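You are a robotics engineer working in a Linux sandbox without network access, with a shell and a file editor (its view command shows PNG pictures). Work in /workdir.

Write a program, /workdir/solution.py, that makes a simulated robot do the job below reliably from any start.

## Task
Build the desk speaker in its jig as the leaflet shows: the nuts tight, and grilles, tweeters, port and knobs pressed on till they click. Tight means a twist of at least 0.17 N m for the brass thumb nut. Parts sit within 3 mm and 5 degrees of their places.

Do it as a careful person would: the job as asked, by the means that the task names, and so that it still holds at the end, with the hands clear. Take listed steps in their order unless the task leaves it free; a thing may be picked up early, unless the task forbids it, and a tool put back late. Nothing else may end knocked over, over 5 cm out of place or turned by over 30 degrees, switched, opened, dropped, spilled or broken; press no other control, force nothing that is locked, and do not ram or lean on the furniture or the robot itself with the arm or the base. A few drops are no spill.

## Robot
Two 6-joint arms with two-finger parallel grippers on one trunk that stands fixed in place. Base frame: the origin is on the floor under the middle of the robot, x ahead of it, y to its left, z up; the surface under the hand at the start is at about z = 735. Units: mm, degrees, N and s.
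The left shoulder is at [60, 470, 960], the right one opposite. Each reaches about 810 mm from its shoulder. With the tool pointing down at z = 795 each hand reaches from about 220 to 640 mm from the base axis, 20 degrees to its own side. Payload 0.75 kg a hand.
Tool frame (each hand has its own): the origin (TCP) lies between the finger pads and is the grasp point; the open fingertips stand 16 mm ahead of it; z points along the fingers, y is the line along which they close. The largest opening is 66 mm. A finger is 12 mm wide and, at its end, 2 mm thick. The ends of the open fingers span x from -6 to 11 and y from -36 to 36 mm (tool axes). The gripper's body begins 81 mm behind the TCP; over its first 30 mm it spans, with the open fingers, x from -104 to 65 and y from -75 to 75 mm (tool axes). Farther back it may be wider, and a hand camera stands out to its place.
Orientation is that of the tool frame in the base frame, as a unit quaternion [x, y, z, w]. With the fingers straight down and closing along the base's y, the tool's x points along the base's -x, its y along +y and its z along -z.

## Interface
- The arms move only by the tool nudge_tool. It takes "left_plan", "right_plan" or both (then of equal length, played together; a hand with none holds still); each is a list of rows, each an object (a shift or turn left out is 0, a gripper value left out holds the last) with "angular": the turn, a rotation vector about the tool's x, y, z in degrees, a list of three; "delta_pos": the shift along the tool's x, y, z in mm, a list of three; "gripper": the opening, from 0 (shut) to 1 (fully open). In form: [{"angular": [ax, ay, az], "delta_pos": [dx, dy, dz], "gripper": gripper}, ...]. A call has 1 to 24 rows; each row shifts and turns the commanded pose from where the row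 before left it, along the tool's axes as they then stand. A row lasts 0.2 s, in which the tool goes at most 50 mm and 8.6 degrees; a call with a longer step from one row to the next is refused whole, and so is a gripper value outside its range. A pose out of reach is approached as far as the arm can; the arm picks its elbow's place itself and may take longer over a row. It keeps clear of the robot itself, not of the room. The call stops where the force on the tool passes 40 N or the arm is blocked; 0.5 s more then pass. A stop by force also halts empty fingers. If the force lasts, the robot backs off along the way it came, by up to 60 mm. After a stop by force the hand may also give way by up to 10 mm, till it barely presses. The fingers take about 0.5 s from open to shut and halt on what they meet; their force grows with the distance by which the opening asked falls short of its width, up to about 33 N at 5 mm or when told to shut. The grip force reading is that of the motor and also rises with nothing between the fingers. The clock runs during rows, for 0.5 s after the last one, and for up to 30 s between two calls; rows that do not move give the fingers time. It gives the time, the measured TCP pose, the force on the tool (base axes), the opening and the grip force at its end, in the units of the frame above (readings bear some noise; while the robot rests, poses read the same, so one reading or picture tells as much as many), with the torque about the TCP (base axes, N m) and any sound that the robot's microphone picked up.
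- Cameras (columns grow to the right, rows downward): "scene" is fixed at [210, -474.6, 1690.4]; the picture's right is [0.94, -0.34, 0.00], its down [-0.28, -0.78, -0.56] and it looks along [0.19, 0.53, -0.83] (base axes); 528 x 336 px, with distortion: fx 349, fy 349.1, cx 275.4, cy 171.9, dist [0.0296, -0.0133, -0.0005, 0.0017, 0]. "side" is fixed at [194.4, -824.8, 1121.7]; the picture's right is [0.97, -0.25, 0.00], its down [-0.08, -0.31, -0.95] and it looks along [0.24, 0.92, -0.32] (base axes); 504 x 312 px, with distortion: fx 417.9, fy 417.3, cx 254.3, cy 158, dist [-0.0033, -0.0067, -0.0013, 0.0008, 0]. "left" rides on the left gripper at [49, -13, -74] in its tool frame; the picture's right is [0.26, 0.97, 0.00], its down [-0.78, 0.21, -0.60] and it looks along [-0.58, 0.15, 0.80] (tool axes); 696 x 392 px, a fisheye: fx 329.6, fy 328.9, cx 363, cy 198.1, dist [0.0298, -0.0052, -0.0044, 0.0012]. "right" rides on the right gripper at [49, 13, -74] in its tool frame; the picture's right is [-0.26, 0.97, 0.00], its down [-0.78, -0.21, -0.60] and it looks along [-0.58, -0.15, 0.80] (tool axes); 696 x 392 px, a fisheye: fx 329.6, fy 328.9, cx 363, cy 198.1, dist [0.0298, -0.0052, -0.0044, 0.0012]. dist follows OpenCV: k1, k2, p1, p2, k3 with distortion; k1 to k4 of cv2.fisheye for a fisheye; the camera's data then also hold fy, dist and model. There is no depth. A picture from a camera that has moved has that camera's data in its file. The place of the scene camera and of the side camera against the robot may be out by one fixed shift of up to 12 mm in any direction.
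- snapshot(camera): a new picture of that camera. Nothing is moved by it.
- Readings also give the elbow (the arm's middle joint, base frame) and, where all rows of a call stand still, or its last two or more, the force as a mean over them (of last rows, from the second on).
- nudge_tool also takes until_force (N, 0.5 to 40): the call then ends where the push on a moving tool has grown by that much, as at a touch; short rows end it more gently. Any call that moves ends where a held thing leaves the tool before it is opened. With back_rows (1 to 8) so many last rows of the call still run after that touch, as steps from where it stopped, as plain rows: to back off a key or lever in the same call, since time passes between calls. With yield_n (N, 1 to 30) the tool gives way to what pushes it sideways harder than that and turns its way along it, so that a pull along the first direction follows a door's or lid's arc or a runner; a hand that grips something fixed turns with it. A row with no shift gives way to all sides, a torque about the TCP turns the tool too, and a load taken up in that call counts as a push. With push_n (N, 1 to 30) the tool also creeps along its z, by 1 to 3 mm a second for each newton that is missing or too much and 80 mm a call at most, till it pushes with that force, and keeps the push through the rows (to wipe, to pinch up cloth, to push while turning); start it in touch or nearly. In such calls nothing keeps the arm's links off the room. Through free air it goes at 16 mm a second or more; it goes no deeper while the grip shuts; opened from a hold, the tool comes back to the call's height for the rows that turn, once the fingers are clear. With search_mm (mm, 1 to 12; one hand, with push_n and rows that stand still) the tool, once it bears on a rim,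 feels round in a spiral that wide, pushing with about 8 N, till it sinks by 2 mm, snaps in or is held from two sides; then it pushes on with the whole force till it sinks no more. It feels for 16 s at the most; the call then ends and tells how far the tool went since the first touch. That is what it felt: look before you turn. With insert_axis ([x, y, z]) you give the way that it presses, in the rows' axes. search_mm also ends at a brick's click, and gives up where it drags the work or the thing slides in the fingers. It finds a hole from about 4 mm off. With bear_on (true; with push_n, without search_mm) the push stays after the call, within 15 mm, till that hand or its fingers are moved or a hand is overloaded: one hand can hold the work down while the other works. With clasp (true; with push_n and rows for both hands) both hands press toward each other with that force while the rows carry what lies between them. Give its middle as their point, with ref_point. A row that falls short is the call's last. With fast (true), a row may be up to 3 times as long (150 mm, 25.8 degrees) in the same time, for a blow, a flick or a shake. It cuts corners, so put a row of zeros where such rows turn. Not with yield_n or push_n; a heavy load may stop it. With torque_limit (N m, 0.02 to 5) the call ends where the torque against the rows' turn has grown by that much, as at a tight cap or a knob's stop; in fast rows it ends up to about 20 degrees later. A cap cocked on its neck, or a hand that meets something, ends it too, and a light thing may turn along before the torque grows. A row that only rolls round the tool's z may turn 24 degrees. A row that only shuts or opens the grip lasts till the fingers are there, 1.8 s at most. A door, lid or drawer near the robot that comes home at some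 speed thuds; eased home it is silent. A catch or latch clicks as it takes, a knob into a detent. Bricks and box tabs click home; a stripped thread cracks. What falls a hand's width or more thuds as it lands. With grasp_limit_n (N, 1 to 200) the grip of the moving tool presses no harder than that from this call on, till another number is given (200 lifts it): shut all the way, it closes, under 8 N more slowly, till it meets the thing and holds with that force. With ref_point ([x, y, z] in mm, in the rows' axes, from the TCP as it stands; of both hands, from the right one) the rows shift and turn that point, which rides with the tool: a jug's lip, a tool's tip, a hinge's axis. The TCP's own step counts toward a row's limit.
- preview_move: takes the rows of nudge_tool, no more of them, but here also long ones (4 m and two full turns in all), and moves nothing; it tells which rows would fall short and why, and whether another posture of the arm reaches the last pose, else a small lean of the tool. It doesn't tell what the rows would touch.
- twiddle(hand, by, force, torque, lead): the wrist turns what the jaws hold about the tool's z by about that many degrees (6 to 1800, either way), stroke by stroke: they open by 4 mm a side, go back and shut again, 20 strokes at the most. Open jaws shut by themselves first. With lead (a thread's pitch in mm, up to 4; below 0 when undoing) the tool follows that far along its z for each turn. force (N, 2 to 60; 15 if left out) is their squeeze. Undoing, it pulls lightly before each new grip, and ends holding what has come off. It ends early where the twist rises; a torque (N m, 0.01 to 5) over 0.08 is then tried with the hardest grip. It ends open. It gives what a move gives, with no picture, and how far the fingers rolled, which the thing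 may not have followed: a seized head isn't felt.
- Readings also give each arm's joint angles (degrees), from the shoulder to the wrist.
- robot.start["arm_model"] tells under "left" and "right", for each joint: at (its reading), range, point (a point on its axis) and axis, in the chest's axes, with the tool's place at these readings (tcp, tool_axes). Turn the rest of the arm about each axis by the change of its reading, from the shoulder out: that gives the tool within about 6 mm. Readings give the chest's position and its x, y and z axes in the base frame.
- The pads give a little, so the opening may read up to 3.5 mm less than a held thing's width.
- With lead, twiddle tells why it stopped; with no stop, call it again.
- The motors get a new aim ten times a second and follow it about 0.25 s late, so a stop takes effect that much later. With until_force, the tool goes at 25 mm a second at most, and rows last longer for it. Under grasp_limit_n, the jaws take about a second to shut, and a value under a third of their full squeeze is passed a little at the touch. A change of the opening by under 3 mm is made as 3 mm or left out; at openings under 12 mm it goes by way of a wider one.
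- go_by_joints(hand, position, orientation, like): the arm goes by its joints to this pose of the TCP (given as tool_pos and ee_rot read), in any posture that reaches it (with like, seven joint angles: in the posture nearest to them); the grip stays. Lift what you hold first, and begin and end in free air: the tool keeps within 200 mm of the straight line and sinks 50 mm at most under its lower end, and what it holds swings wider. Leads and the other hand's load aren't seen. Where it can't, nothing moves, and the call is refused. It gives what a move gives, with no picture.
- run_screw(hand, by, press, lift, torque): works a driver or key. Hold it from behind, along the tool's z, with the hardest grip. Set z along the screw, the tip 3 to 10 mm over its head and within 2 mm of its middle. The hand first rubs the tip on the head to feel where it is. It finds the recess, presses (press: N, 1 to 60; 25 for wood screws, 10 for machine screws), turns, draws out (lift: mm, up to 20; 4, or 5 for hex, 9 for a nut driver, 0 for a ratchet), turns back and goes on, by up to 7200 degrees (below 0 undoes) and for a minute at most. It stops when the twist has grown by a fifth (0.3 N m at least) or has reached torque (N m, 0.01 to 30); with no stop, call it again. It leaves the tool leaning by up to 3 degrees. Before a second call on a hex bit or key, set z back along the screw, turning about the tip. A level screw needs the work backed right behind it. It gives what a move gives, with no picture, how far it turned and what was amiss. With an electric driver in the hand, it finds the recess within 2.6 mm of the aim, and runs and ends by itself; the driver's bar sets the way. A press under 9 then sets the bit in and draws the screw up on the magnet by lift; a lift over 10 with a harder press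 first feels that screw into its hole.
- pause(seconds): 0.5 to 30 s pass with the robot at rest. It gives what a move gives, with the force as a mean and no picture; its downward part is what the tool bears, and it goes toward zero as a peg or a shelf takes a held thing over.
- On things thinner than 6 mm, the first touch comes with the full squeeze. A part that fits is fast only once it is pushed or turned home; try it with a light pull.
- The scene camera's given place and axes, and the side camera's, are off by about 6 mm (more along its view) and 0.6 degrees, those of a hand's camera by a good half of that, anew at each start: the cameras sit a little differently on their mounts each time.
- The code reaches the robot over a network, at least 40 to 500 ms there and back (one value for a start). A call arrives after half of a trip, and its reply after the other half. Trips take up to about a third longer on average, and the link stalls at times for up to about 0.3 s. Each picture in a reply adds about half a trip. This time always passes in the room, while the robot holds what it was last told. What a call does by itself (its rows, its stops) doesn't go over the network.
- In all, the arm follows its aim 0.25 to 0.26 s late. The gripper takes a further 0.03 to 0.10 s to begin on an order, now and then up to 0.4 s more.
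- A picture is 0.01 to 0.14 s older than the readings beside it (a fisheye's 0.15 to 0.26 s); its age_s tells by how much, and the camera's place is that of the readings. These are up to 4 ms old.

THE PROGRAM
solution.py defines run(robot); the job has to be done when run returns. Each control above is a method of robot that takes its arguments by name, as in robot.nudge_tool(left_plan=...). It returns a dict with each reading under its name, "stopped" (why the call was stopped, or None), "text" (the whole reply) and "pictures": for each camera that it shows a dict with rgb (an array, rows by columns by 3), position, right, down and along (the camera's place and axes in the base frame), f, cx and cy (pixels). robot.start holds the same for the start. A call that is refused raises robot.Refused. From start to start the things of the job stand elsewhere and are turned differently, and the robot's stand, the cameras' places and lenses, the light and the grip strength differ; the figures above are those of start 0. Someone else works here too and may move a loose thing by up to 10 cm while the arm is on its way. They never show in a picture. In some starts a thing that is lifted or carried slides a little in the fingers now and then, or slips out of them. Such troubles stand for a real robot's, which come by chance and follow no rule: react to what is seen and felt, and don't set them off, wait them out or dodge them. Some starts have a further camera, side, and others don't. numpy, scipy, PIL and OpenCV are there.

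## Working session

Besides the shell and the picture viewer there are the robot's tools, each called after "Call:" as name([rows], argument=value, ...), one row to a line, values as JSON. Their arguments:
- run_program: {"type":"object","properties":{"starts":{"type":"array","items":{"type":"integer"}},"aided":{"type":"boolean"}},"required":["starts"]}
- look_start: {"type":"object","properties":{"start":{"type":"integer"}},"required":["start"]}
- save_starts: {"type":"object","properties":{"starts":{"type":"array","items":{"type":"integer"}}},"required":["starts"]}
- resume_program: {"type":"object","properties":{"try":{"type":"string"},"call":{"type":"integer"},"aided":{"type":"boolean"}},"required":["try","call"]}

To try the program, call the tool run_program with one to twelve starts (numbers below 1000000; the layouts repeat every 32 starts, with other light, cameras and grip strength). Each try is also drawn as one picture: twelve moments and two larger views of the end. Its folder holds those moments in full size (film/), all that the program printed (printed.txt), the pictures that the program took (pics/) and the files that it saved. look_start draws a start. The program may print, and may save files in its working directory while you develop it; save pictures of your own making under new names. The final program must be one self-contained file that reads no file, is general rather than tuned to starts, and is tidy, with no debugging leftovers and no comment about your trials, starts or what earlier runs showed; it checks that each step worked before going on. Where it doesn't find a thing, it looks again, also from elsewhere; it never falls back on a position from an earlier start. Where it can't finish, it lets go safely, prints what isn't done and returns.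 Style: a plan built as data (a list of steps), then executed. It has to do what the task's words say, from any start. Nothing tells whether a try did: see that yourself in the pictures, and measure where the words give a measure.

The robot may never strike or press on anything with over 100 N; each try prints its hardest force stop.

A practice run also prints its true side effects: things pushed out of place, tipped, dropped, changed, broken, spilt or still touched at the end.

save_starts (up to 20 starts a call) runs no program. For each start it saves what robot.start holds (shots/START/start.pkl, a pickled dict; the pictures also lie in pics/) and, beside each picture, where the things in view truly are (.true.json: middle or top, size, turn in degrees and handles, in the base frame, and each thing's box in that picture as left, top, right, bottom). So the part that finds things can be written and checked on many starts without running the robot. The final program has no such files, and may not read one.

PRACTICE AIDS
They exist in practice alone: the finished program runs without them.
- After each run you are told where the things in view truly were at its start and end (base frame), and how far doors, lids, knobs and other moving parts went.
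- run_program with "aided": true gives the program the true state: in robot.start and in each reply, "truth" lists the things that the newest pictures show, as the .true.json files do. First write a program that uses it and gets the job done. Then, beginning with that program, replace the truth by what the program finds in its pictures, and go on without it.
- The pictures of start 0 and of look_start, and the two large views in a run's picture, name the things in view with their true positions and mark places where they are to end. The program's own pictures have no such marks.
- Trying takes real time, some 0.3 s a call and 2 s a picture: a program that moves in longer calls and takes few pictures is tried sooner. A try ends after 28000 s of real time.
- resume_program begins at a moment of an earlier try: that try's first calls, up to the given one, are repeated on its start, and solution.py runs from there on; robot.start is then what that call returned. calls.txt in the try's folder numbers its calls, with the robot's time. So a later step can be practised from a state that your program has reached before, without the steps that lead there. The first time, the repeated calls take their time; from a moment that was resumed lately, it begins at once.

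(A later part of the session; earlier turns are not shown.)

```bash
cd /workdir; cat src/e_kin.py src/f_find.py src/g_arms.py
```

```text
# ---------------------------------------------------------------------------------------------
# The arms' geometry, and what the cameras teach about where the hands truly are
# ---------------------------------------------------------------------------------------------

SIDES = ("left", "right")
SHOULDER = {"left": np.array([60.0, 470.0, 960.0]), "right": np.array([60.0, -470.0, 960.0])}
UPPER_ARM, FOREARM, HAND = np.array([59.55, 0.0, 300.0]), 300.0, 199.7
LONGEST_STRETCH, STRAIGHTEST_ELBOW = 603.5, 26.0
JOINT_SIGNS = {"left": np.array([-1, 1, 1, -1, 1, -1]), "right": np.ones(6)}
FINGERS_DOWN = np.diag([-1.0, 1.0, -1.0])


def pointing(yaw=0.0, pitch=0.0, lean=0.0):
    """Fingers down, pitched away from the camera's side, leaning along the closing line."""
    return rot_z(yaw) @ rot((lean, 0, 0)) @ rot_y(-pitch) @ FINGERS_DOWN


def chain(side, q):
    """A point on each joint's axis, the axes, and the tool's pose."""
    waist = rot_z(q[0])
    upper = waist @ rot_y(q[1])
    fore = upper @ rot_y(q[2])
    rolled = fore @ rot_z(q[3])
    bent = rolled @ rot_y(q[4])
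    elbow = SHOULDER[side] + upper @ UPPER_ARM
    wrist = elbow + FOREARM * fore[:, 2]
    points = np.array([SHOULDER[side], SHOULDER[side], elbow, wrist, wrist, wrist])
    axes = np.array([UP, waist[:, 1], waist[:, 1], fore[:, 2], rolled[:, 1], bent[:, 2]])
    return points, axes, pose(wrist + HAND * bent[:, 2], bent @ rot_z(q[5]))


def wrist_of(T):
    return T[:3, 3] - HAND * T[:3, 2]


def stretch(side, T):
    return float(np.linalg.norm(wrist_of(T) - SHOULDER[side]))


def joints_of(side, T, longest=605.7):
    """The six joint angles that give the pose, or come nearest to it."""
    w = wrist_of(T) - SHOULDER[side]
    upper, crook = np.linalg.norm(UPPER_ARM), np.arctan2(UPPER_ARM[0], UPPER_ARM[2])
    cosine = (min(w @ w, longest ** 2) - upper ** 2 - FOREARM ** 2) / (2 * upper * FOREARM)
    bend = np.arccos(np.clip(cosine, -1, 1))
    lift = np.arctan2(np.hypot(w[0], w[1]), w[2]) - np.arctan2(FOREARM * np.sin(bend), upper + FOREARM * cosine)
    arm = np.degrees([np.arctan2(w[1], w[0]), lift - crook, bend + crook])
    M = (rot_z(arm[0]) @ rot_y(arm[1] + arm[2])).T @ T[:3, :3]
    hand = np.arctan2(M[1, 2], M[0, 2]), np.arccos(np.clip(M[2, 2], -1, 1)), np.arctan2(M[2, 1], -M[2, 0])
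    return np.r_[arm, np.degrees(hand)]


def jacobian(side, q, point):
    """How a point of the hand shifts (mm) and turns (degrees) for a degree of each joint."""
    points, axes, _ = chain(side, q)
    return np.vstack([np.radians(np.cross(axes, point - points)).T, axes.T])


def blended_joints(side, angles, T):
    """The joint angles that best agree with their own coarse readings and with the tool's read pose."""
    q = np.array(angles, float)[[0, 1, 3, 4, 5, 6]] * JOINT_SIGNS[side]
    tool = chain(side, q)[2]
    weights = 1 / np.array([0.06, 0.06, 0.06, 0.06, 0.06, 0.06])
    J = jacobian(side, q, tool[:3, 3]) * weights[:, None]
    return q + np.linalg.solve(J.T @ J + np.eye(6) / 0.035 ** 2, J.T @ (twist_between(tool, T, tool[:3, 3]) * weights))


def weight_torques(side, q):
    """The torque (N m) of the arm's own weight about each joint."""
    points, axes, tool = chain(side, q)
    centres = np.array([(points[1] + 2 * points[2]) / 3, (points[2] + points[3]) / 2, apply(tool, (-15, 0, -115))])
    masses = np.array([0.8, 0.75, 0.9]) * (np.array([1, 2, 5]) >= np.arange(6)[:, None])
    arms = masses @ centres - masses.sum(1)[:, None] * points
    return 0.00981 * (arms[:, 0] * axes[:, 1] - arms[:, 1] * axes[:, 0])


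def picture_pose(picture):
    axes = np.array([picture["right"], picture["down"], picture["along"]], float).T
    return pose(picture["position"], Rotation.from_matrix(axes).as_matrix())


class Calibration:
    """A Kalman filter over each arm's joint offsets, its sag, its camera's turn, and the cabinet's place."""

    ARM_GUESS = [0, 0, 0, 0, 0, 0, 0, 0, -0.3, 0, -0.15, 0]
    ARM_DOUBT = [2.0, 1.5, 2.0, 2.0, 2.0, 2.0, 0.12, 0.2, 0.5, 0.3, 0.3, 0.3]
    MISFIT = np.diag(np.square([0.7, 0.7, 0.7, 0.15, 0.15, 0.15]))
    USUAL_TORQUES = np.array([7.5, 3.5, 0.15])

    def __init__(self):
        self.x = np.r_[self.ARM_GUESS * 2, 0.0, 0.0, 0.0]
        self.P = np.diag(np.square(self.ARM_DOUBT * 2 + [30.0, 30.0, 5.0]))
        self.mount = {}

    def _own(self, side, x=None):
        return (self.x if x is None else x)[12 * SIDES.index(side):][:12]

    def _errors(self, side, q, x=None):
        own = self._own(side, x)
        errors = own[:6].copy()
        errors[[1, 2, 4]] += own[6:9] * (weight_torques(side, q)[[1, 2, 4]] - self.USUAL_TORQUES)
        return errors

    def tool(self, side, q, x=None):
        """The true pose of the tool when the joints read q."""
        return chain(side, q + self._errors(side, q, x))[2]

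    def camera(self, side, q, x=None):
        return self.tool(side, q, x) @ turned(self.mount[side], rot(self._own(side, x)[9:]), TIP)

    def joints(self, side, T):
        """What the joints read when the tool is truly at T."""
        true = joints_of(side, T, LONGEST_STRETCH)
        return true - self._errors(side, true - self._errors(side, true))

    def longest(self, side):
        """How far the wrist truly is from the shoulder at the straightest that the elbow goes."""
        return stretch(side, chain(side, np.array([0, 0, STRAIGHTEST_ELBOW + self._own(side)[2], 0, 0, 0]))[2])

    def cabinet(self, x=None):
        x = self.x if x is None else x
        return upright(x[24], x[25], CABINET_FOOT, x[26])

    def _sighting(self, side, q, x, seen):
        camera = self.camera(side, q, x)
        return twist_between(self.cabinet(x), camera @ seen, camera[:3, 3])

    def _slopes(self, side, q, x, seen):
        now = self._sighting(side, q, x, seen)
        H = np.zeros((6, 27))
        for i in [*range(12 * SIDES.index(side), 12 * SIDES.index(side) + 12), 24, 25, 26]:
            H[:, i] = (self._sighting(side, q, x + 0.01 * np.eye(27)[i], seen) - now) * 100
        return now, H

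    def doubt(self, side, q):
        """The covariance of where the cabinet shows, as a twist about the camera."""
        H = self._slopes(side, q, self.x, inv(self.camera(side, q)) @ self.cabinet())[1]
        return H @ self.P @ H.T + self.MISFIT

    def learn(self, side, q, seen, information):
        """Takes in a sighting: the cabinet's pose in the camera's axes."""
        noise = np.linalg.inv(information + 1e-3 * np.eye(6)) + self.MISFIT
        x = self.x
        for _ in range(3):
            miss, H = self._slopes(side, q, x, seen)
            gain = self.P @ H.T @ np.linalg.inv(H @ self.P @ H.T + noise)
            x = self.x + gain @ (H @ (x - self.x) - miss)
        self.x, self.P = x, self.P - gain @ H @ self.P


def find_mount(pictures, given):
    """The camera's true pose in tool axes, from where the open fingers stay dark in its pictures."""
    view = View(dict(pictures[0], rgb=np.max([picture["rgb"] for picture in pictures], 0)), given)
    fingers, best = FingerOutline(FULL_OPENING), Fit(pose())
    for start in sorted(product(range(-12, 13, 3), repeat=3), key=np.linalg.norm)[:400]:
        fit = view.fit(fingers, pose(start), [3.5, 3.5, 3.5, 0.25, 0.25, 0.25], view.eye, (), (12, 8, 5, 3, 2), pose())
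        best = max(best, fit, key=lambda fit: fit.share)
        if best.share > 0.97:
            break
    trace("mount", best.share, twist_between(given, inv(best.T) @ given, TIP))
    return inv(best.T) @ given

# ---------------------------------------------------------------------------------------------
# Finding parts in a picture
# ---------------------------------------------------------------------------------------------

class Plan:
    """A picture redrawn from above for one height, with the direction of its edges."""

    def __init__(self, view, z, region, step):
        (x0, x1), (y0, y1) = region
        self.origin, self.step = np.array([x0, y0]), step
        columns, rows = int((x1 - x0) / step / 8) + 1, int((y1 - y0) / step / 8) + 1
        x, y = np.meshgrid(x0 + step * (8 * np.arange(columns) + 3.5), y0 + step * (8 * np.arange(rows) + 3.5))
        pixels = view.project(np.dstack([x, y, z + 0 * x])).astype(np.float32)
        pixels = cv2.resize(pixels, (8 * columns, 8 * rows), interpolation=cv2.INTER_LINEAR)
        self.image = cv2.GaussianBlur(cv2.remap(view.image, pixels, None, cv2.INTER_LINEAR), (0, 0), 0.7)
        self.shown = cv2.erode(cv2.remap(view.free, pixels, None, cv2.INTER_NEAREST), np.ones((3, 3)))
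        dx, dy = (cv2.Sobel(self.image, cv2.CV_32F, a, 1 - a) / 8 for a in (1, 0))
        xx, xy, yy = (dx * dx).sum(2), (dx * dy).sum(2), (dy * dy).sum(2)
        faint = np.square(0.018 * (np.linalg.norm(self.image, axis=2) + 60))
        self.field = [part * self.shown / (xx + yy + faint) for part in (xx - yy, 2 * xy)]

    def outline_scores(self, size, yaw):
        """How well an outline of this size and turn matches the edges about each place."""
        if len(size) == 1:
            normal = np.linspace(0, 2 * np.pi, 90, False)
            points = size[0] / 2 * np.c_[np.cos(normal), np.sin(normal)]
        else:
            a, b = (np.arange(-length / 2 + 1, length / 2, 1.0) for length in size)
            points = np.vstack([np.c_[a, 0 * a + s * size[1] / 2] for s in SIGNS]
                               + [np.c_[0 * b + s * size[0] / 2, b] for s in SIGNS]) @ rot_z(yaw)[:2, :2].T
            normal = np.radians(yaw + np.r_[np.full(2 * len(a), 90), np.zeros(2 * len(b))])
        cells = np.rint(points / self.step).astype(int)
        half = np.abs(cells).max()
        total = 0
        for field, weights in zip(self.field, (np.cos(2 * normal), np.sin(2 * normal))):
            kernel = np.zeros((2 * half + 1, 2 * half + 1), np.float32)
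            np.add.at(kernel, (cells[:, 1] + half, cells[:, 0] + half), weights / len(points))
            total = total + cv2.filter2D(field, -1, kernel, borderType=cv2.BORDER_CONSTANT)
        return total


def colour_gap(seen, expected):
    """How unlike two colours are: hue counts for much, brightness for little."""
    a, b = np.log(seen + 25), np.log(expected + 25)
    light = (a - b).mean(-1)
    hue = np.linalg.norm(a - b - light[..., None], axis=-1)
    vivid = np.linalg.norm(b - b.mean(-1, keepdims=True), axis=-1)
    return np.hypot(hue / (0.22 + 0.55 * vivid), light / 0.9)


def white_balance(view):
    """The gains that make the table look grey."""
    colours = view.image[::4, ::4][view.free[::4, ::4] > 0]
    dull = colours[(np.ptp(colours, axis=1) < 0.16 * colours.max(1)) & (colours.mean(1) > 70)]
    return np.array(GREY) / np.median(dull, 0) if len(dull) > 200 else np.ones(3)


def likeness(view, shape, T, others=()):
    """The share of the shape's pixels in sight that have its colours, and the share in sight."""
    ends = np.array([shape.low, shape.high])
    corners = view.project(apply(T, [(x, y, z) for x in ends[:, 0] for y in ends[:, 1] for z in ends[:, 2]]))
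    pixels = np.dstack(np.meshgrid(*np.linspace(corners.min(0), corners.max(0), 28).T)).reshape(-1, 2)
    rays = view.rays(pixels)
    whole = np.isfinite(shape.cast(apply(inv(T), view.eye), rays @ T[:3, :3])[0])
    _, colours, which = cast_scene([(shape, T), *others], view.eye, rays)
    shown = (which == 0) & view.shows(pixels)
    if shown.sum() < 5:
        return 0.0, 0.0
    gaps = colour_gap(view.sample(pixels[shown]) * view.gains, colours[shown])
    return float(np.mean(1 / (1 + gaps ** 4))), shown.sum() / whole.sum()


def candidates(view, kind, region, foot=TABLE, yaws=None, most=6, free=lambda T: True):
    """Places where the picture shows the outline and the colour of a kind of part."""
    step = 3.0 if kind.radius > 100 else 1.5
    plan = Plan(view, foot + kind.level, region, step)
    inner = max(3, int(0.6 * min(kind.size) / step))
    fitting = colour_gap(cv2.blur(plan.image, (inner, inner)) * view.gains, kind.colour) < 1.6
    if not (fitting & (plan.shown > 0)).any():
        return []
    if yaws is None:
        yaws = [0] if kind.round else np.arange(0, 180, max(3, 300 / kind.radius))
    scores = np.array([plan.outline_scores(kind.size, yaw) for yaw in yaws])
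    best = scores.max(0) * fitting
    apart = 2 * int(max(8, min(kind.size) / 3) / step) + 1
    peaks = np.argwhere((best == cv2.dilate(best, np.ones((apart, apart)))) & (best > 0.2))
    found = [(best[v, u], upright(*(plan.origin + step * np.array([u, v])), foot, yaws[scores[:, v, u].argmax()]))
             for v, u in peaks[np.argsort(-best[tuple(peaks.T)])[:8 * most]]]
    return [(score, T) for score, T in found if free(T)][:most]

# ---------------------------------------------------------------------------------------------
# Moving the soft arms
# ---------------------------------------------------------------------------------------------

JOINT_STIFFNESS = np.array([0.75, 4.6, 4.0, 0.18, 0.7, 0.18])  # N m a degree
TRAVEL, GENTLE, CREEP = 32.0, 12.0, 3.5  # millimetres a row
TURN_SPEED = 6.5  # degrees a row
MOST_ROLL, LEAST_BEND, MOST_SPIN = 125.0, 22.0, 165.0  # of the wrist's three joints
MOST_ROWS = 24
NO_FORCE = np.zeros(3)


class Trouble(Exception):
    """Something did not go as planned."""


class Lost(Trouble):
    """A part is not where it was thought to be."""


def joint_lag(side, q, heading):
    """How far each joint's command has to lead it while it moves in its heading."""
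    weight = weight_torques(side, q)
    sag = np.array([0, -0.14, 0, 0, 0, 0]) - weight * (0, 0.126, 0.125, 0.3, 0.2, 0)
    return sag + heading * np.array([0.15, 0.18 + 0.083 * weight[1], 0.36, 0.15, 0.17, 0.14])


def lead_for(side, q, force, point):
    """How far each joint's command has to lead it for a point of the hand to press with that force."""
    J = jacobian(side, q, apply(chain(side, q)[2], point))
    return np.degrees(J[:3].T @ force) / 1000 / JOINT_STIFFNESS


def yaw_and_tilt(T):
    R = T[:3, :3] @ FINGERS_DOWN
    return yaw_of(R), rotvec(rot_z(-yaw_of(R)) @ R)


def within_reach(side, T, longest):
    """The pose, drawn level toward the shoulder till the arm reaches it."""
    w = wrist_of(T) - SHOULDER[side]
    excess = np.hypot(w[0], w[1]) - np.sqrt(max(longest ** 2 - w[2] ** 2, 1))
    return shifted(T, -max(excess, 0) * unit(w * (1, 1, 0)))


def strain(side, path):
    """By how many degrees a path takes the wrist nearer to its limits than it is at the ends."""
    roll, bend, spin = np.array([joints_of(side, path(s))[3:] for s in np.linspace(0, 1, 17)]).T
    excess = np.array([np.abs(roll) - MOST_ROLL, LEAST_BEND - bend, np.abs(np.unwrap(spin, period=360)) - MOST_SPIN])
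    return np.maximum(excess.max(1) - np.maximum(excess[:, [0, -1]].max(1), 0), 0).sum() + 360 * (excess[2, -1] > 20)


def straight(side, A, B, longest):
    """The path from A to B. The hand turns the way round that its wrist allows, if need be pointing down meanwhile."""
    (yaw_a, tilt_a), (yaw_b, tilt_b) = yaw_and_tilt(A), yaw_and_tilt(B)

    def path(turn, righting):
        def at(s):
            tilt = (tilt_a + s * (tilt_b - tilt_a)) * (1 - righting * np.sin(np.pi * s))
            R = rot_z(yaw_a + s * turn) @ rot(tilt) @ FINGERS_DOWN
            return within_reach(side, pose(A[:3, 3] + s * (B[:3, 3] - A[:3, 3]), R), longest)
        return at

    short = wrap(yaw_b - yaw_a)
    paths = [path(turn, righting) for turn in (short, short - np.copysign(360, short)) for righting in (0, 0.5, 1)]
    return paths[0] if strain(side, paths[0]) < 1 else min(paths, key=lambda at: round(strain(side, at)))


def paced(path, speed, turn_speed=TURN_SPEED):
    """Poses along a path, one for each row, in runs that start and end softly."""
    marks = np.linspace(0, 1, 21)
    poses = [path(s) for s in marks]
    steps = [twist_between(A, B, A[:3, 3]) for A, B in zip(poses, poses[1:])]
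    effort = np.cumsum([0] + [max(np.linalg.norm(step[:3]) / speed, np.linalg.norm(step[3:]) / turn_speed, 1e-6)
                              for step in steps])
    runs = int(np.ceil(effort[-1] / 18))
    count = int(np.ceil(effort[-1] / runs + 1.6))
    ramp = np.minimum(np.arange(count), np.arange(count)[::-1]) + 1
    share = np.cumsum(np.minimum(ramp / 3, 1))
    return [[path(s) for s in np.interp((run + share / share[-1]) / runs * effort[-1], effort, marks)]
            for run in range(runs)]


class Motion:
    """The rows of one hand's move. Each joint's command leads it by its friction, its sag and the force to be borne."""

    def __init__(self, arms, side, fast=False):
        self.arms, self.side, self.fast, self.rows = arms, side, fast, []
        self.aim, self.reached, self.heading = arms.aim[side], arms.joints(side), np.zeros(6)

    def to(self, T, force=NO_FORCE, point=TIP):
        """Takes the tool to a true pose, where a point of the hand presses with a force."""
        side, (weight, middle) = self.side, self.arms.load[self.side]
        q = self.arms.calibration.joints(side, T)
        push = lead_for(side, q, force, point)
        moving = np.abs(q - self.reached) > 0.025
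        self.heading = np.where(moving, np.sign(q - self.reached), np.where(np.abs(push) > 0.4, np.sign(push), self.heading))
        self.reached = np.where(moving, q, self.reached)
        goal = chain(side, q + joint_lag(side, q, self.heading) + lead_for(side, q, weight * UP, middle) + push)[2]
        step = twist_between(self.aim, goal, self.aim[:3, 3])
        count = int(max(np.linalg.norm(step[:3]) / 49, np.linalg.norm(step[3:]) / 8.5) / (3 if self.fast else 1)) + 1
        for left in range(count, 0, -1):
            step = inv(self.aim) @ goal
            shift, turn = np.round(step[:3, 3] / left, 1), np.round(rotvec(step[:3, :3]) / left, 2)
            self.rows.append({"delta_pos": shift.tolist(), "angular": turn.tolist()})
            self.aim = self.aim @ pose(shift, rot(turn))
        return self

    def through(self, poses, force=NO_FORCE, point=TIP):
        for T in poses:
            self.to(T, force, point)
        return self

    def grip(self, opening, wait=True):
        """Sets the opening, in a row of its own or along with the first one."""
        if wait:
            self.rows.append({})
        self.rows[-1 if wait else 0]["gripper"] = float(np.clip(opening / FULL_OPENING, 0, 1))
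        return self

    def rest(self, count):
        self.rows += [{} for _ in range(count)]
        return self


class Arms:
    """Keeps the arms' readings and commands, and takes the hands to true poses."""

    def __init__(self, robot):
        self.robot, self.reply = robot, robot.start
        self.calibration = Calibration()
        self.given = {side: inv(self.reading(side)) @ picture_pose(robot.start["pictures"][side]) for side in SIDES}
        self.aim = {side: self.reading(side) for side in SIDES}
        self.anchored = dict.fromkeys(SIDES, False)
        self.load = dict.fromkeys(SIDES, (0.0, TIP))
        self.gripped = dict.fromkeys(SIDES)
        self.snaps = 0

    def reading(self, side):
        return pose(self.reply[side + "_tool_pos"], Rotation.from_quat(self.reply[side + "_ee_rot"]).as_matrix())

    def joints(self, side):
        return blended_joints(side, self.reply[side + "_joint angles"], self.reading(side))

    def tool(self, side):
        return self.calibration.tool(side, self.joints(side))

    def width(self, side):
        return float(self.reply[side + "_width"])

    def twist(self, side):
        """The clockwise torque about the upright that the last joint is bearing."""
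        along = self.reading(side)[:3, 2]
        return float(np.dot(self.reply[side + "_torque"], along) / along[2])

    def call(self, control, **arguments):
        try:
            self.reply = getattr(self.robot, control)(**arguments)
        except self.robot.Refused as refusal:
            raise Trouble(f"{control} was refused: {refusal}") from refusal
        self.snaps += "snap" in self.reply["text"] or "click" in self.reply["text"]

    def anchor(self, side):
        """Puts the command at a known pose after a stop has moved it. The hand has to be in free air."""
        if self.anchored[side] and self.joints(side)[4] > 0:
            return
        q = joints_of(side, self.reading(side))
        T = chain(side, q + joint_lag(side, q, np.zeros(6)))[2]
        position, orientation = T[:3, 3].round(1), Rotation.from_matrix(T[:3, :3]).as_quat().round(3)
        with suppress(Trouble):
            self.call("go_by_joints", hand=side, position=position.tolist(), orientation=orientation.tolist(),
                      like=np.insert(q * JOINT_SIGNS[side], 2, 0).round(1).tolist())
            self.aim[side], self.anchored[side] = pose(position, Rotation.from_quat(orientation).as_matrix()), True

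    def play(self, *motions, **options):
        """Runs the hands' motions together. Tells whether all rows ran."""
        length = max(len(motion.rows) for motion in motions)
        if any(motion.fast for motion in motions):
            options["fast"] = True
        for motion in motions:
            self.aim[motion.side] = motion.rest(length - len(motion.rows)).aim
        for first in range(0, length, MOST_ROWS):
            self.call("nudge_tool", **options, **{
                motion.side + "_plan": motion.rows[first:first + MOST_ROWS] for motion in motions})
            stopped = self.reply["stopped"] or "out of reach" in self.reply["text"]
            for side in (motion.side for motion in motions):
                if stopped:
                    self.aim[side], self.anchored[side] = self.reading(side), False
                if self.gripped[side] and (self.width(side) < 0.6 * self.gripped[side]
                                           or "left the tool" in self.reply["text"]):
                    self.unload(side)
                    raise Lost("it slipped out of the fingers")
            if stopped:
                return False
        return True

    def unload(self, side):
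        self.load[side], self.gripped[side] = (0.0, TIP), None

    def path(self, side, A, B):
        return straight(side, A, B, self.calibration.longest(side))

    def follow(self, side, path, speed, opening=None, rest=0, force=NO_FORCE, point=TIP):
        runs = paced(path, speed)
        for run in runs:
            motion = Motion(self, side).through(run, force, point).rest(rest if run is runs[-1] else 0)
            if not self.play(motion if opening is None else motion.grip(opening, wait=False)):
                return False
        return True

    def go(self, side, T, speed=TRAVEL, **options):
        """Moves a hand straight to a true pose. Tells whether nothing stopped it."""
        return self.follow(side, self.path(side, self.tool(side), T), speed, **options)

    def go_both(self, goals, rest=0):
        self.play(*[Motion(self, side).through(sum(paced(self.path(side, self.tool(side), goal), TRAVEL), [])).rest(rest)
                    for side, goal in goals.items()])

    def rise(self, side, height, speed=GENTLE, **options):
        return self.go(side, lifted(self.tool(side), height), speed, **options)

    def press(self, side, forces, point):
        """Bears down at a point of the hand, harder by stages till something snaps. Tells whether it did."""
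        snaps, last = self.snaps, 2.0
        for force in forces:
            here, motion = self.tool(side), Motion(self, side)
            for share in np.linspace(last, force, int((force - last) / 2.5) + 2)[1:]:
                motion.to(here, -share * UP, point)
            ran, last = self.play(motion.rest(2)), force
            trace("press", force, twist_between(here, self.tool(side), apply(here, point)), self.reply[side + "_force"])
            if self.snaps > snaps or not ran:
                break
        if ran:
            here, motion = self.tool(side), Motion(self, side)
            for share in np.linspace(last, 0, int(last / 5) + 2)[1:]:
                motion.to(here, -share * UP, point)
            self.play(motion.rest(1))
        return self.snaps > snaps

    def snapshot(self, side):
        """A picture of a hand's camera. The hand has to be at rest."""
        try:
            return self.robot.snapshot(camera=side)["pictures"][side]
        except self.robot.Refused as refusal:
            raise Trouble(f"no picture: {refusal}") from refusal

    def look(self, side, picture=None):
        return HandView(self.calibration, side, picture or self.snapshot(side), self.given[side], self.width(side))


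class HandView(View):
    """A picture with the joint readings that it was taken at, and with the fingers masked."""

    def __init__(self, calibration, side, picture, given, width):
        self.side, self.q = side, joints_of(side, picture_pose(picture) @ inv(given))
        super().__init__(picture, calibration.camera(side, self.q))
        self.tool = calibration.tool(side, self.q)
        for corners in finger_pieces(width):
            self.hide(apply(self.tool, corners))
        self.gains = white_balance(self)

    def recalibrate(self, calibration):
        self.T, self.tool = calibration.camera(self.side, self.q), calibration.tool(self.side, self.q)
```

```bash
cd /workdir; cat src/h_bench.py src/i_plan.py
```

```text
# ---------------------------------------------------------------------------------------------
# The bench: what lies where
# ---------------------------------------------------------------------------------------------

CABINET_REGION = ((300, 700), (-250, 320))
KIT_REGION = ((-250, 170), (-545, 520))  # from the cabinet; another job's things lie beyond
STANDS_BEGIN, TRUNK_FRONT = 165.0, 185.0
# In the order in which they are looked for: how many the kit has, and the least quality of a sighting.
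KIT = {BAFFLE: (1, 0.42), GRILLE: (2, 0.42), TWEETER: (2, 0.45), NUT: (4, 0.5), KNOB: (2, 0.45), BATTERY: (1, 0.3),
       PORT: (1, 0.52), DRIVER: (2, 0.45), AMPLIFIER: (1, 0.3), FULL_RACK: (1, 0.35), PAD: (2, 0.45)}


class Part:
    def __init__(self, kind, T):
        self.kind, self.T, self.fitted = kind, T, False


def covers(shape, T, point, margin):
    """Whether a point lies within a margin of a shape's footprint."""
    local = apply(inv(T), point)[:2]
    if not len(shape.boxes):
        return np.linalg.norm(local) < shape.high[0] + margin
    return bool(np.all((local > shape.low[:2] - margin) & (local < shape.high[:2] + margin)))


def quality(view, kind, fit, others):
    like, in_sight = likeness(view, kind.shape, fit.T, others)
    return fit.share * like * min(1.0, in_sight / 0.6)


def sightings(view, kind, region, others, foot=None, taken=()):
    """The poses at which a picture shows a part of this kind, each with its quality."""
    def free(T):
        return not any(covers(shape, U, T[:3, 3], 0.6 * min(kind.size) / 2) for shape, U in taken)

    found = []
    for _, T in candidates(view, kind, region, kind.foot if foot is None else foot, free=free):
        leeway = [5, 5, 1.5, 0.3, 0.3, 0.01 if kind.round else 6]
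        fits = [view.fit(kind.shape, T @ upright(0, 0, 0, yaw), leeway, None, others, (4, 3, 2))
                for yaw in ((0, 180) if kind.period == 360 else (0,))]
        found.append(max(((quality(view, kind, fit, others), fit.T) for fit in fits), key=lambda pair: pair[0]))
    return found


def best_places(found, least, apart):
    """Joins the sightings of one thing. Those that several pictures agree on come first."""
    places = []
    for score, T in sorted(found, key=lambda pair: -pair[0]):
        twin = next((place for place in places if distance(place[1], T) < apart), None)
        if twin is not None:
            twin[0].append(score)
        elif score > least:
            places.append(([score], T))
    places.sort(key=lambda place: -place[0][0] - 0.3 * sum(place[0][1:2]))
    trace("places", [(np.round(scores[:3], 2).tolist(), T[:2, 3].round().tolist()) for scores, T in places])
    return [T for _, T in places]


class Bench:
    def __init__(self, calibration):
        self.calibration, self.parts, self.fixtures, self.host = calibration, [], [], CABINET.shape

    @property
    def cabinet(self):
        return self.calibration.cabinet()

    def loose(self, kind):
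        return [part for part in self.parts if part.kind is kind and not part.fitted]

    def lacking(self):
        return [kind for kind, (count, _) in KIT.items()
                if len(self.loose(DIVIDER if kind is FULL_RACK else kind)) < count]

    def others(self, *without):
        """The parts as pairs of shape and pose."""
        return [(part.kind.shape, part.T) for part in self.parts if part not in without]

    def things(self, *without):
        return [(self.host, self.cabinet), *self.others(*without)]

    def mark_fitted(self, part, seat):
        """Once the baffle is on, it and what it covers count as the cabinet."""
        part.fitted, part.T = True, self.cabinet @ seat
        if part.kind is BAFFLE:
            self.host, self.parts = CLOSED_CABINET, [part for part in self.parts if not part.fitted]

    def region(self):
        return np.array(KIT_REGION) + self.cabinet[:2, 3:]

    def find_cabinet(self, views):
        fits = [(view.search(CABINET.shape, T, [12, 12, 12, 4, 4, 4], view.eye, 16), view) for view in views
                for _, T in candidates(view, CABINET, CABINET_REGION, yaws=np.arange(-30, 31, 3), most=3)]
        fit, view = max(fits, key=lambda pair: pair[0].share * min(pair[0].count, 400), default=(Fit(None), None))
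        trace("cabinet", fit.share, fit.count)
        if fit.share < 0.62 or fit.count < 200:
            return False
        self.calibration.x[24:] = *fit.T[:2, 3], yaw_of(fit.T)
        self.calibration.learn(view.side, view.q, inv(view.T) @ fit.T, fit.information)
        return True

    def calibrate(self, views):
        """Learns the arms' errors from where the empty cabinet shows in the pictures."""
        for view in sorted(views, key=lambda view: np.linalg.norm(view.eye - self.cabinet[:3, 3])):
            view.recalibrate(self.calibration)
            fit = view.search(CABINET.shape, self.cabinet, [12, 12, 12, 4, 4, 4], view.eye, 50)
            trace("calibrate", view.side, fit.share, fit.count, twist_between(self.cabinet, fit.T, view.eye))
            if fit.share > 0.55 and fit.count > 100:
                self.calibration.learn(view.side, view.q, inv(view.T) @ fit.T, fit.information)

    def find_parts(self, views):
        """Adds the parts that are still lacking, as far as the pictures show them."""
        for view in views:
            view.recalibrate(self.calibration)
        for kind in self.lacking():
            least = KIT[kind][1]
            region, things = self.region(), self.things()
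            if kind.foot > TABLE or kind is PAD:
                region[0, 1] -= 45
            found = [pair for view in views for pair in sightings(view, kind, region, things, taken=things + self.fixtures)]
            trace("kind", kind.name)
            for T in best_places(found, least, max(14, 0.4 * min(kind.size))):
                if kind in self.lacking() and not any(
                        covers(kind.shape, part.T, T[:3, 3], 12) for part in self.loose(kind)):
                    self.add(kind, upright(*T[:2, 3], kind.foot, yaw_of(T)))

    def find_stray(self, view, kind, near):
        """Adds a part that the picture shows about a place: on the table, on its stand, or in or on the cabinet."""
        things, region = self.things(), near[:2, None] + (-150, 150)
        found = [pair for foot in {TABLE, kind.foot}
                 for pair in sightings(view, kind, region, things, foot, things + self.fixtures * (foot == TABLE))]
        inner = CABINET_FOOT + (FACE if self.host is CLOSED_CABINET else FLOOR)
        found += [(score, T) for score, T in sightings(view, kind, region, things, inner, things[1:])
                  if covers(self.host, self.cabinet, T[:3, 3], 0)]
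        places = best_places(found, KIT.get(kind, KIT[FULL_RACK])[1], 14)
        self.parts += [Part(kind, levelled(T)) for T in places[:1]]
        return bool(places)

    def add(self, kind, T):
        if kind is FULL_RACK:
            self.fixtures.append((RACK, T))
            self.parts += [Part(DIVIDER, T @ pose((0, y, 0))) for y in RACK_SLOTS]
        else:
            self.fixtures += [(REST, T)] if kind is BAFFLE else []
            self.parts.append(Part(kind, T))

    def relief(self, *without):
        return Relief(self.things(*without) + self.fixtures + [(JIG, self.cabinet)], self.cabinet[0, 3] + STANDS_BEGIN)


class Relief:
    """A map of the heights of the things on the bench, as they are and grown by some margins."""

    CORNER, CELLS = np.array([100, -800]), (750, 1600)
    MARGINS, PENALTIES = (0, 2, 5, 11), np.array([20.0, 3.0, 1.2, 0.5])

    def __init__(self, things, stands):
        self.stands = stands
        heights = np.full(self.CELLS[::-1], TABLE - 1, np.float32)
        tops = [(apply(T, size[5] * UP)[2], self._outline(kind, size, T))
                for shape, T in things for kind, size, _, _ in shape.solids]
        for top, outline in sorted(tops, key=lambda pair: pair[0]):
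            cv2.fillConvexPoly(heights, np.rint(16 * (outline - self.CORNER)).astype(np.int32), float(top), shift=4)
        self.heights = np.array([cv2.dilate(heights, cv2.getStructuringElement(cv2.MORPH_ELLIPSE, (2 * m + 1,) * 2))
                                 for m in self.MARGINS])

    @staticmethod
    def _outline(kind, size, T):
        if kind == "box":
            return apply(T, size[[[0, 1, 5], [3, 1, 5], [3, 4, 5], [0, 4, 5]]])[:, :2]
        angle = np.linspace(0, 2 * np.pi, 20, False)
        return apply(T, size[[0, 1, 5]] + size[3] * np.c_[np.cos(angle), np.sin(angle), 0 * angle])[:, :2]

    def depths(self, points):
        """How far the points lie below the surface at the most, for each margin."""
        cells = np.clip(np.rint(points[:, :2] - self.CORNER).astype(int), 0, np.array(self.CELLS) - 1)
        return (self.heights[:, cells[:, 1], cells[:, 0]] - points[:, 2]).max(1)

    def top_under(self, point):
        """The height of the highest thing within a hand's breadth of a point."""
        return float(self.depths(point * (1, 1, 0) + np.array([(x, y, 0) for x in (-40, 0, 40) for y in (-40, 0, 40)]))[-1])

    def overreach(self, points):
        """How far the points reach into where the leaflet and the other stands may be."""
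        high = points[points[:, 2] > TABLE + 30]
        return (high[:, 0] - self.stands - np.minimum(0.3 * (high[:, 2] - TABLE), 35)).max(initial=0)

    def penalty(self, points):
        """What it counts against a pose that its points come near things, the stands or the trunk."""
        near = 0.08 * max(0, TRUNK_FRONT - points[:, 0].min())
        return self.PENALTIES @ np.clip(self.depths(points) / 8, 0, 5) ** 0.5 + 0.15 * self.overreach(points) + near

# ---------------------------------------------------------------------------------------------
# Choosing how to hold a part, and by which way it gets to its place
# ---------------------------------------------------------------------------------------------

PICK_SLACK, RELEASE_SLACK = 11.0, 6.0
RELAY_COST = 5.0
LONGEST_STROKE = 240
BACKED_OFF = pose((15, 0, -70))


class Slant:
    """A turn of a part about its lowest corner, with a shift that keeps that corner off the walls till it is so deep."""

    def __init__(self, corner, turn, shift, depth=0.0):
        self.corner, self.turn, self.shift = (np.array(vector, float) for vector in (corner, turn, shift))
        self.depth = depth

    def pose(self, turn=1.0, shift=1.0):
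        return shifted(turned(pose(), rot(turn * self.turn), self.corner), shift * self.shift)


SQUARE = Slant((0, 0, 0), (0, 0, 0), (0, 0, 0))


class Step:
    """A part and its seat in the cabinet's axes.

    entry: how far over the seat it may first touch. finish: how it is fixed there.
    release: how it lies in the seat when it is let go. slant: how it is held to get one corner in first.
    hover: where it is held for the first look, from its first touch. stop: another seat to change grip in.
    slack: how far aside of the seat it may show at the end."""

    def __init__(self, kind, seat, entry=0.0, finish="set_down", release=SQUARE, slant=SQUARE, hover=(0, 0, 9),
                 stop=None, slack=4.5):
        self.kind, self.entry, self.finish, self.slant, self.slack = kind, entry, finish, slant, slack
        self.seat, self.hover = pose(seat) if np.ndim(seat) == 1 else seat, np.array(hover, float)
        self.release = self.seat @ release.pose()
        self.stop = stop and Step(kind, stop, entry, finish, release, slant, hover)

    def approach(self, cabinet):
        return shifted(cabinet @ self.release @ self.slant.pose(), self.entry * UP + self.hover)


class Hold:
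    """A hand on a part. G is the tool's pose in the part's axes; stroke is how far it can turn the part in its seat."""

    def __init__(self, side, grip, turn):
        self.side, self.grip, self.pitch, self.stroke = side, grip, turn[1], 0
        self.G = self.planned = grip.tool(*turn)
        self.cost = grip.cost + 0.05 * max(self.pitch, -2 * self.pitch) + 0.1 * abs(turn[2])


class Leg:
    """One carry, to a step's seat. At each end the part counts as turned within its symmetry as the hold needs."""

    def __init__(self, cost, hold=None, step=None, first_turn=None, last_turn=None):
        self.cost, self.hold, self.step, self.first_turn, self.last_turn = cost, hold, step, first_turn, last_turn


def posture_cost(side, T, longest):
    """What it counts against a pose that the arm is near its limits there."""
    spare = longest - stretch(side, T)
    if spare < 2:
        return np.inf
    _, lift, elbow, roll, bend, spin = joints_of(side, T)
    if lift > 67.5 or elbow > 165 or abs(roll) > 115 or not 24 < bend < 118 or abs(spin) > 158:
        return np.inf
    return max(0, 16 - spare) / 6 + max(0, lift - 63) / 4 + max(0, 50 - bend) / 12 + (spin / 110) ** 2


def shortlist(table):
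    """The two cheapest holds for each arm and pitch, the cheapest first."""
    holds = []
    for hold in sorted(table, key=lambda hold: table[hold][0]):
        if sum((other.side, other.pitch) == (hold.side, hold.pitch) for other in holds) < 2:
            holds.append(hold)
    return holds


class Planner:
    """Its tables give, for each hold that works at a place, the cost and the part's best turn for it."""

    def __init__(self, bench, part):
        self.bench, self.part, self.kind, self.relief = bench, part, part.kind, bench.relief(part)
        self.longest = {side: bench.calibration.longest(side) for side in SIDES}
        self.turns = [upright(0, 0, 0, -yaw) for yaw in range(0, 360, self.kind.period)]
        self.points = {(side, slack): hand_points(side, min(FULL_OPENING, self.kind.grips[0].width + slack))
                       for side in SIDES for slack in (PICK_SLACK, RELEASE_SLACK)}

    def cost(self, hold, T, approach, slack, bound=np.inf):
        side, grasp = hold.side, T @ hold.G
        cost = posture_cost(side, approach @ hold.G, self.longest[side]) + hold.cost
        if cost >= bound or any(np.isinf(posture_cost(side, U, self.longest[side])) for U in (grasp, grasp @ BACKED_OFF)):
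            return np.inf
        return cost + self.relief.penalty(apply(grasp, self.points[side, slack]))

    def table(self, holds, T, approach, slack):
        table = {}
        for hold in holds:
            for turn in self.turns:
                bound = table.get(hold, (np.inf,))[0]
                cost = self.cost(hold, T @ turn, approach @ turn, slack, bound)
                if cost < bound:
                    table[hold] = cost, turn
        return table

    def taking(self, holds, T):
        return self.table(holds, T, lifted(T, self.kind.height + 10), PICK_SLACK)

    def giving(self, holds, step):
        cabinet = self.bench.cabinet
        if step.finish == "screw_on":
            return self.turning(holds, cabinet @ step.release, step.approach(cabinet))
        return self.table(holds, cabinet @ step.release, step.approach(cabinet), RELEASE_SLACK)

    def turning(self, holds, T, approach):
        """For a nut, the best turn is the one from which the hand can go on clockwise the farthest."""
        table = {}
        for hold in holds:
            costs = [self.cost(hold, T @ turn, approach @ turn, PICK_SLACK) for turn in self.turns] * 2
            spins = [joints_of(hold.side, T @ turn @ hold.G)[5] for turn in self.turns] * 2
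            for first, turn in enumerate(self.turns):
                for last in range(first + 1, first + LONGEST_STROKE // self.kind.period + 1):
                    if abs(spins[last] - spins[last - 1]) > 60:
                        break
                    stroke = (last - first) * self.kind.period
                    cost = max(costs[first:last + 1]) + 500 / stroke
                    if cost < table.get(hold, (np.inf,))[0]:
                        table[hold], hold.stroke = (cost, turn), stroke
        return table

    def stops(self, step):
        """Where the part may be put down for a while: a free seat, or a free place on the table between the arms."""
        cabinet = self.bench.cabinet
        seats = [stop for stop in [step.stop]
                 if stop and all(distance(part.T, cabinet @ stop.seat) > 20 for part in self.bench.parts)]
        if self.kind.foot > TABLE:
            return seats
        angle = np.linspace(0, 2 * np.pi, 24, False)
        disc = np.vstack([r * np.c_[np.cos(angle), np.sin(angle), 0 * angle]
                          for r in np.linspace(0, self.kind.radius, 5)])
        spots = [upright(cabinet[0, 3] - back, aside, TABLE) for aside in sorted(range(-200, 201, 20), key=abs)
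                 for back in (190, 165, 140, 115)]
        chosen = []
        for T in spots:
            if all(distance(T, U) > 30 for U in chosen) and self.relief.depths(apply(T, disc))[-1] < 0:
                chosen.append(T)
        return seats + [Step(self.kind, inv(cabinet) @ T @ upright(0, 0, 0, yaw), hover=(0, 0, 14))
                        for T in chosen[:12] for yaw in range(0, self.kind.period, 30)]

    def first_leg(self, step):
        """The first carry of the best way to a step's seat, straight or by a stop where the grip is changed."""
        holds = [Hold(side, grip, turn) for side in SIDES for grip in self.kind.grips for turn in grip.turns]
        taking, giving = self.taking(holds, self.part.T), self.giving(holds, step)
        best = min((Leg(taking[hold][0] + giving[hold][0], hold, step, taking[hold][1], giving[hold][1])
                    for hold in taking if hold in giving), key=lambda leg: leg.cost, default=Leg(np.inf))
        first, second = shortlist(taking), shortlist(giving)
        if first and second and best.cost > taking[first[0]][0] + giving[second[0]][0] + RELAY_COST:
            for stop in self.stops(step):
                again = self.taking(second, self.bench.cabinet @ stop.seat)
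                onward = RELAY_COST + min((again[hold][0] + giving[hold][0] for hold in again), default=np.inf)
                for hold, (cost, turn) in self.giving(first, stop).items():
                    if taking[hold][0] + cost + onward < best.cost:
                        best = Leg(taking[hold][0] + cost + onward, hold, stop, taking[hold][1], turn)
        return best
```

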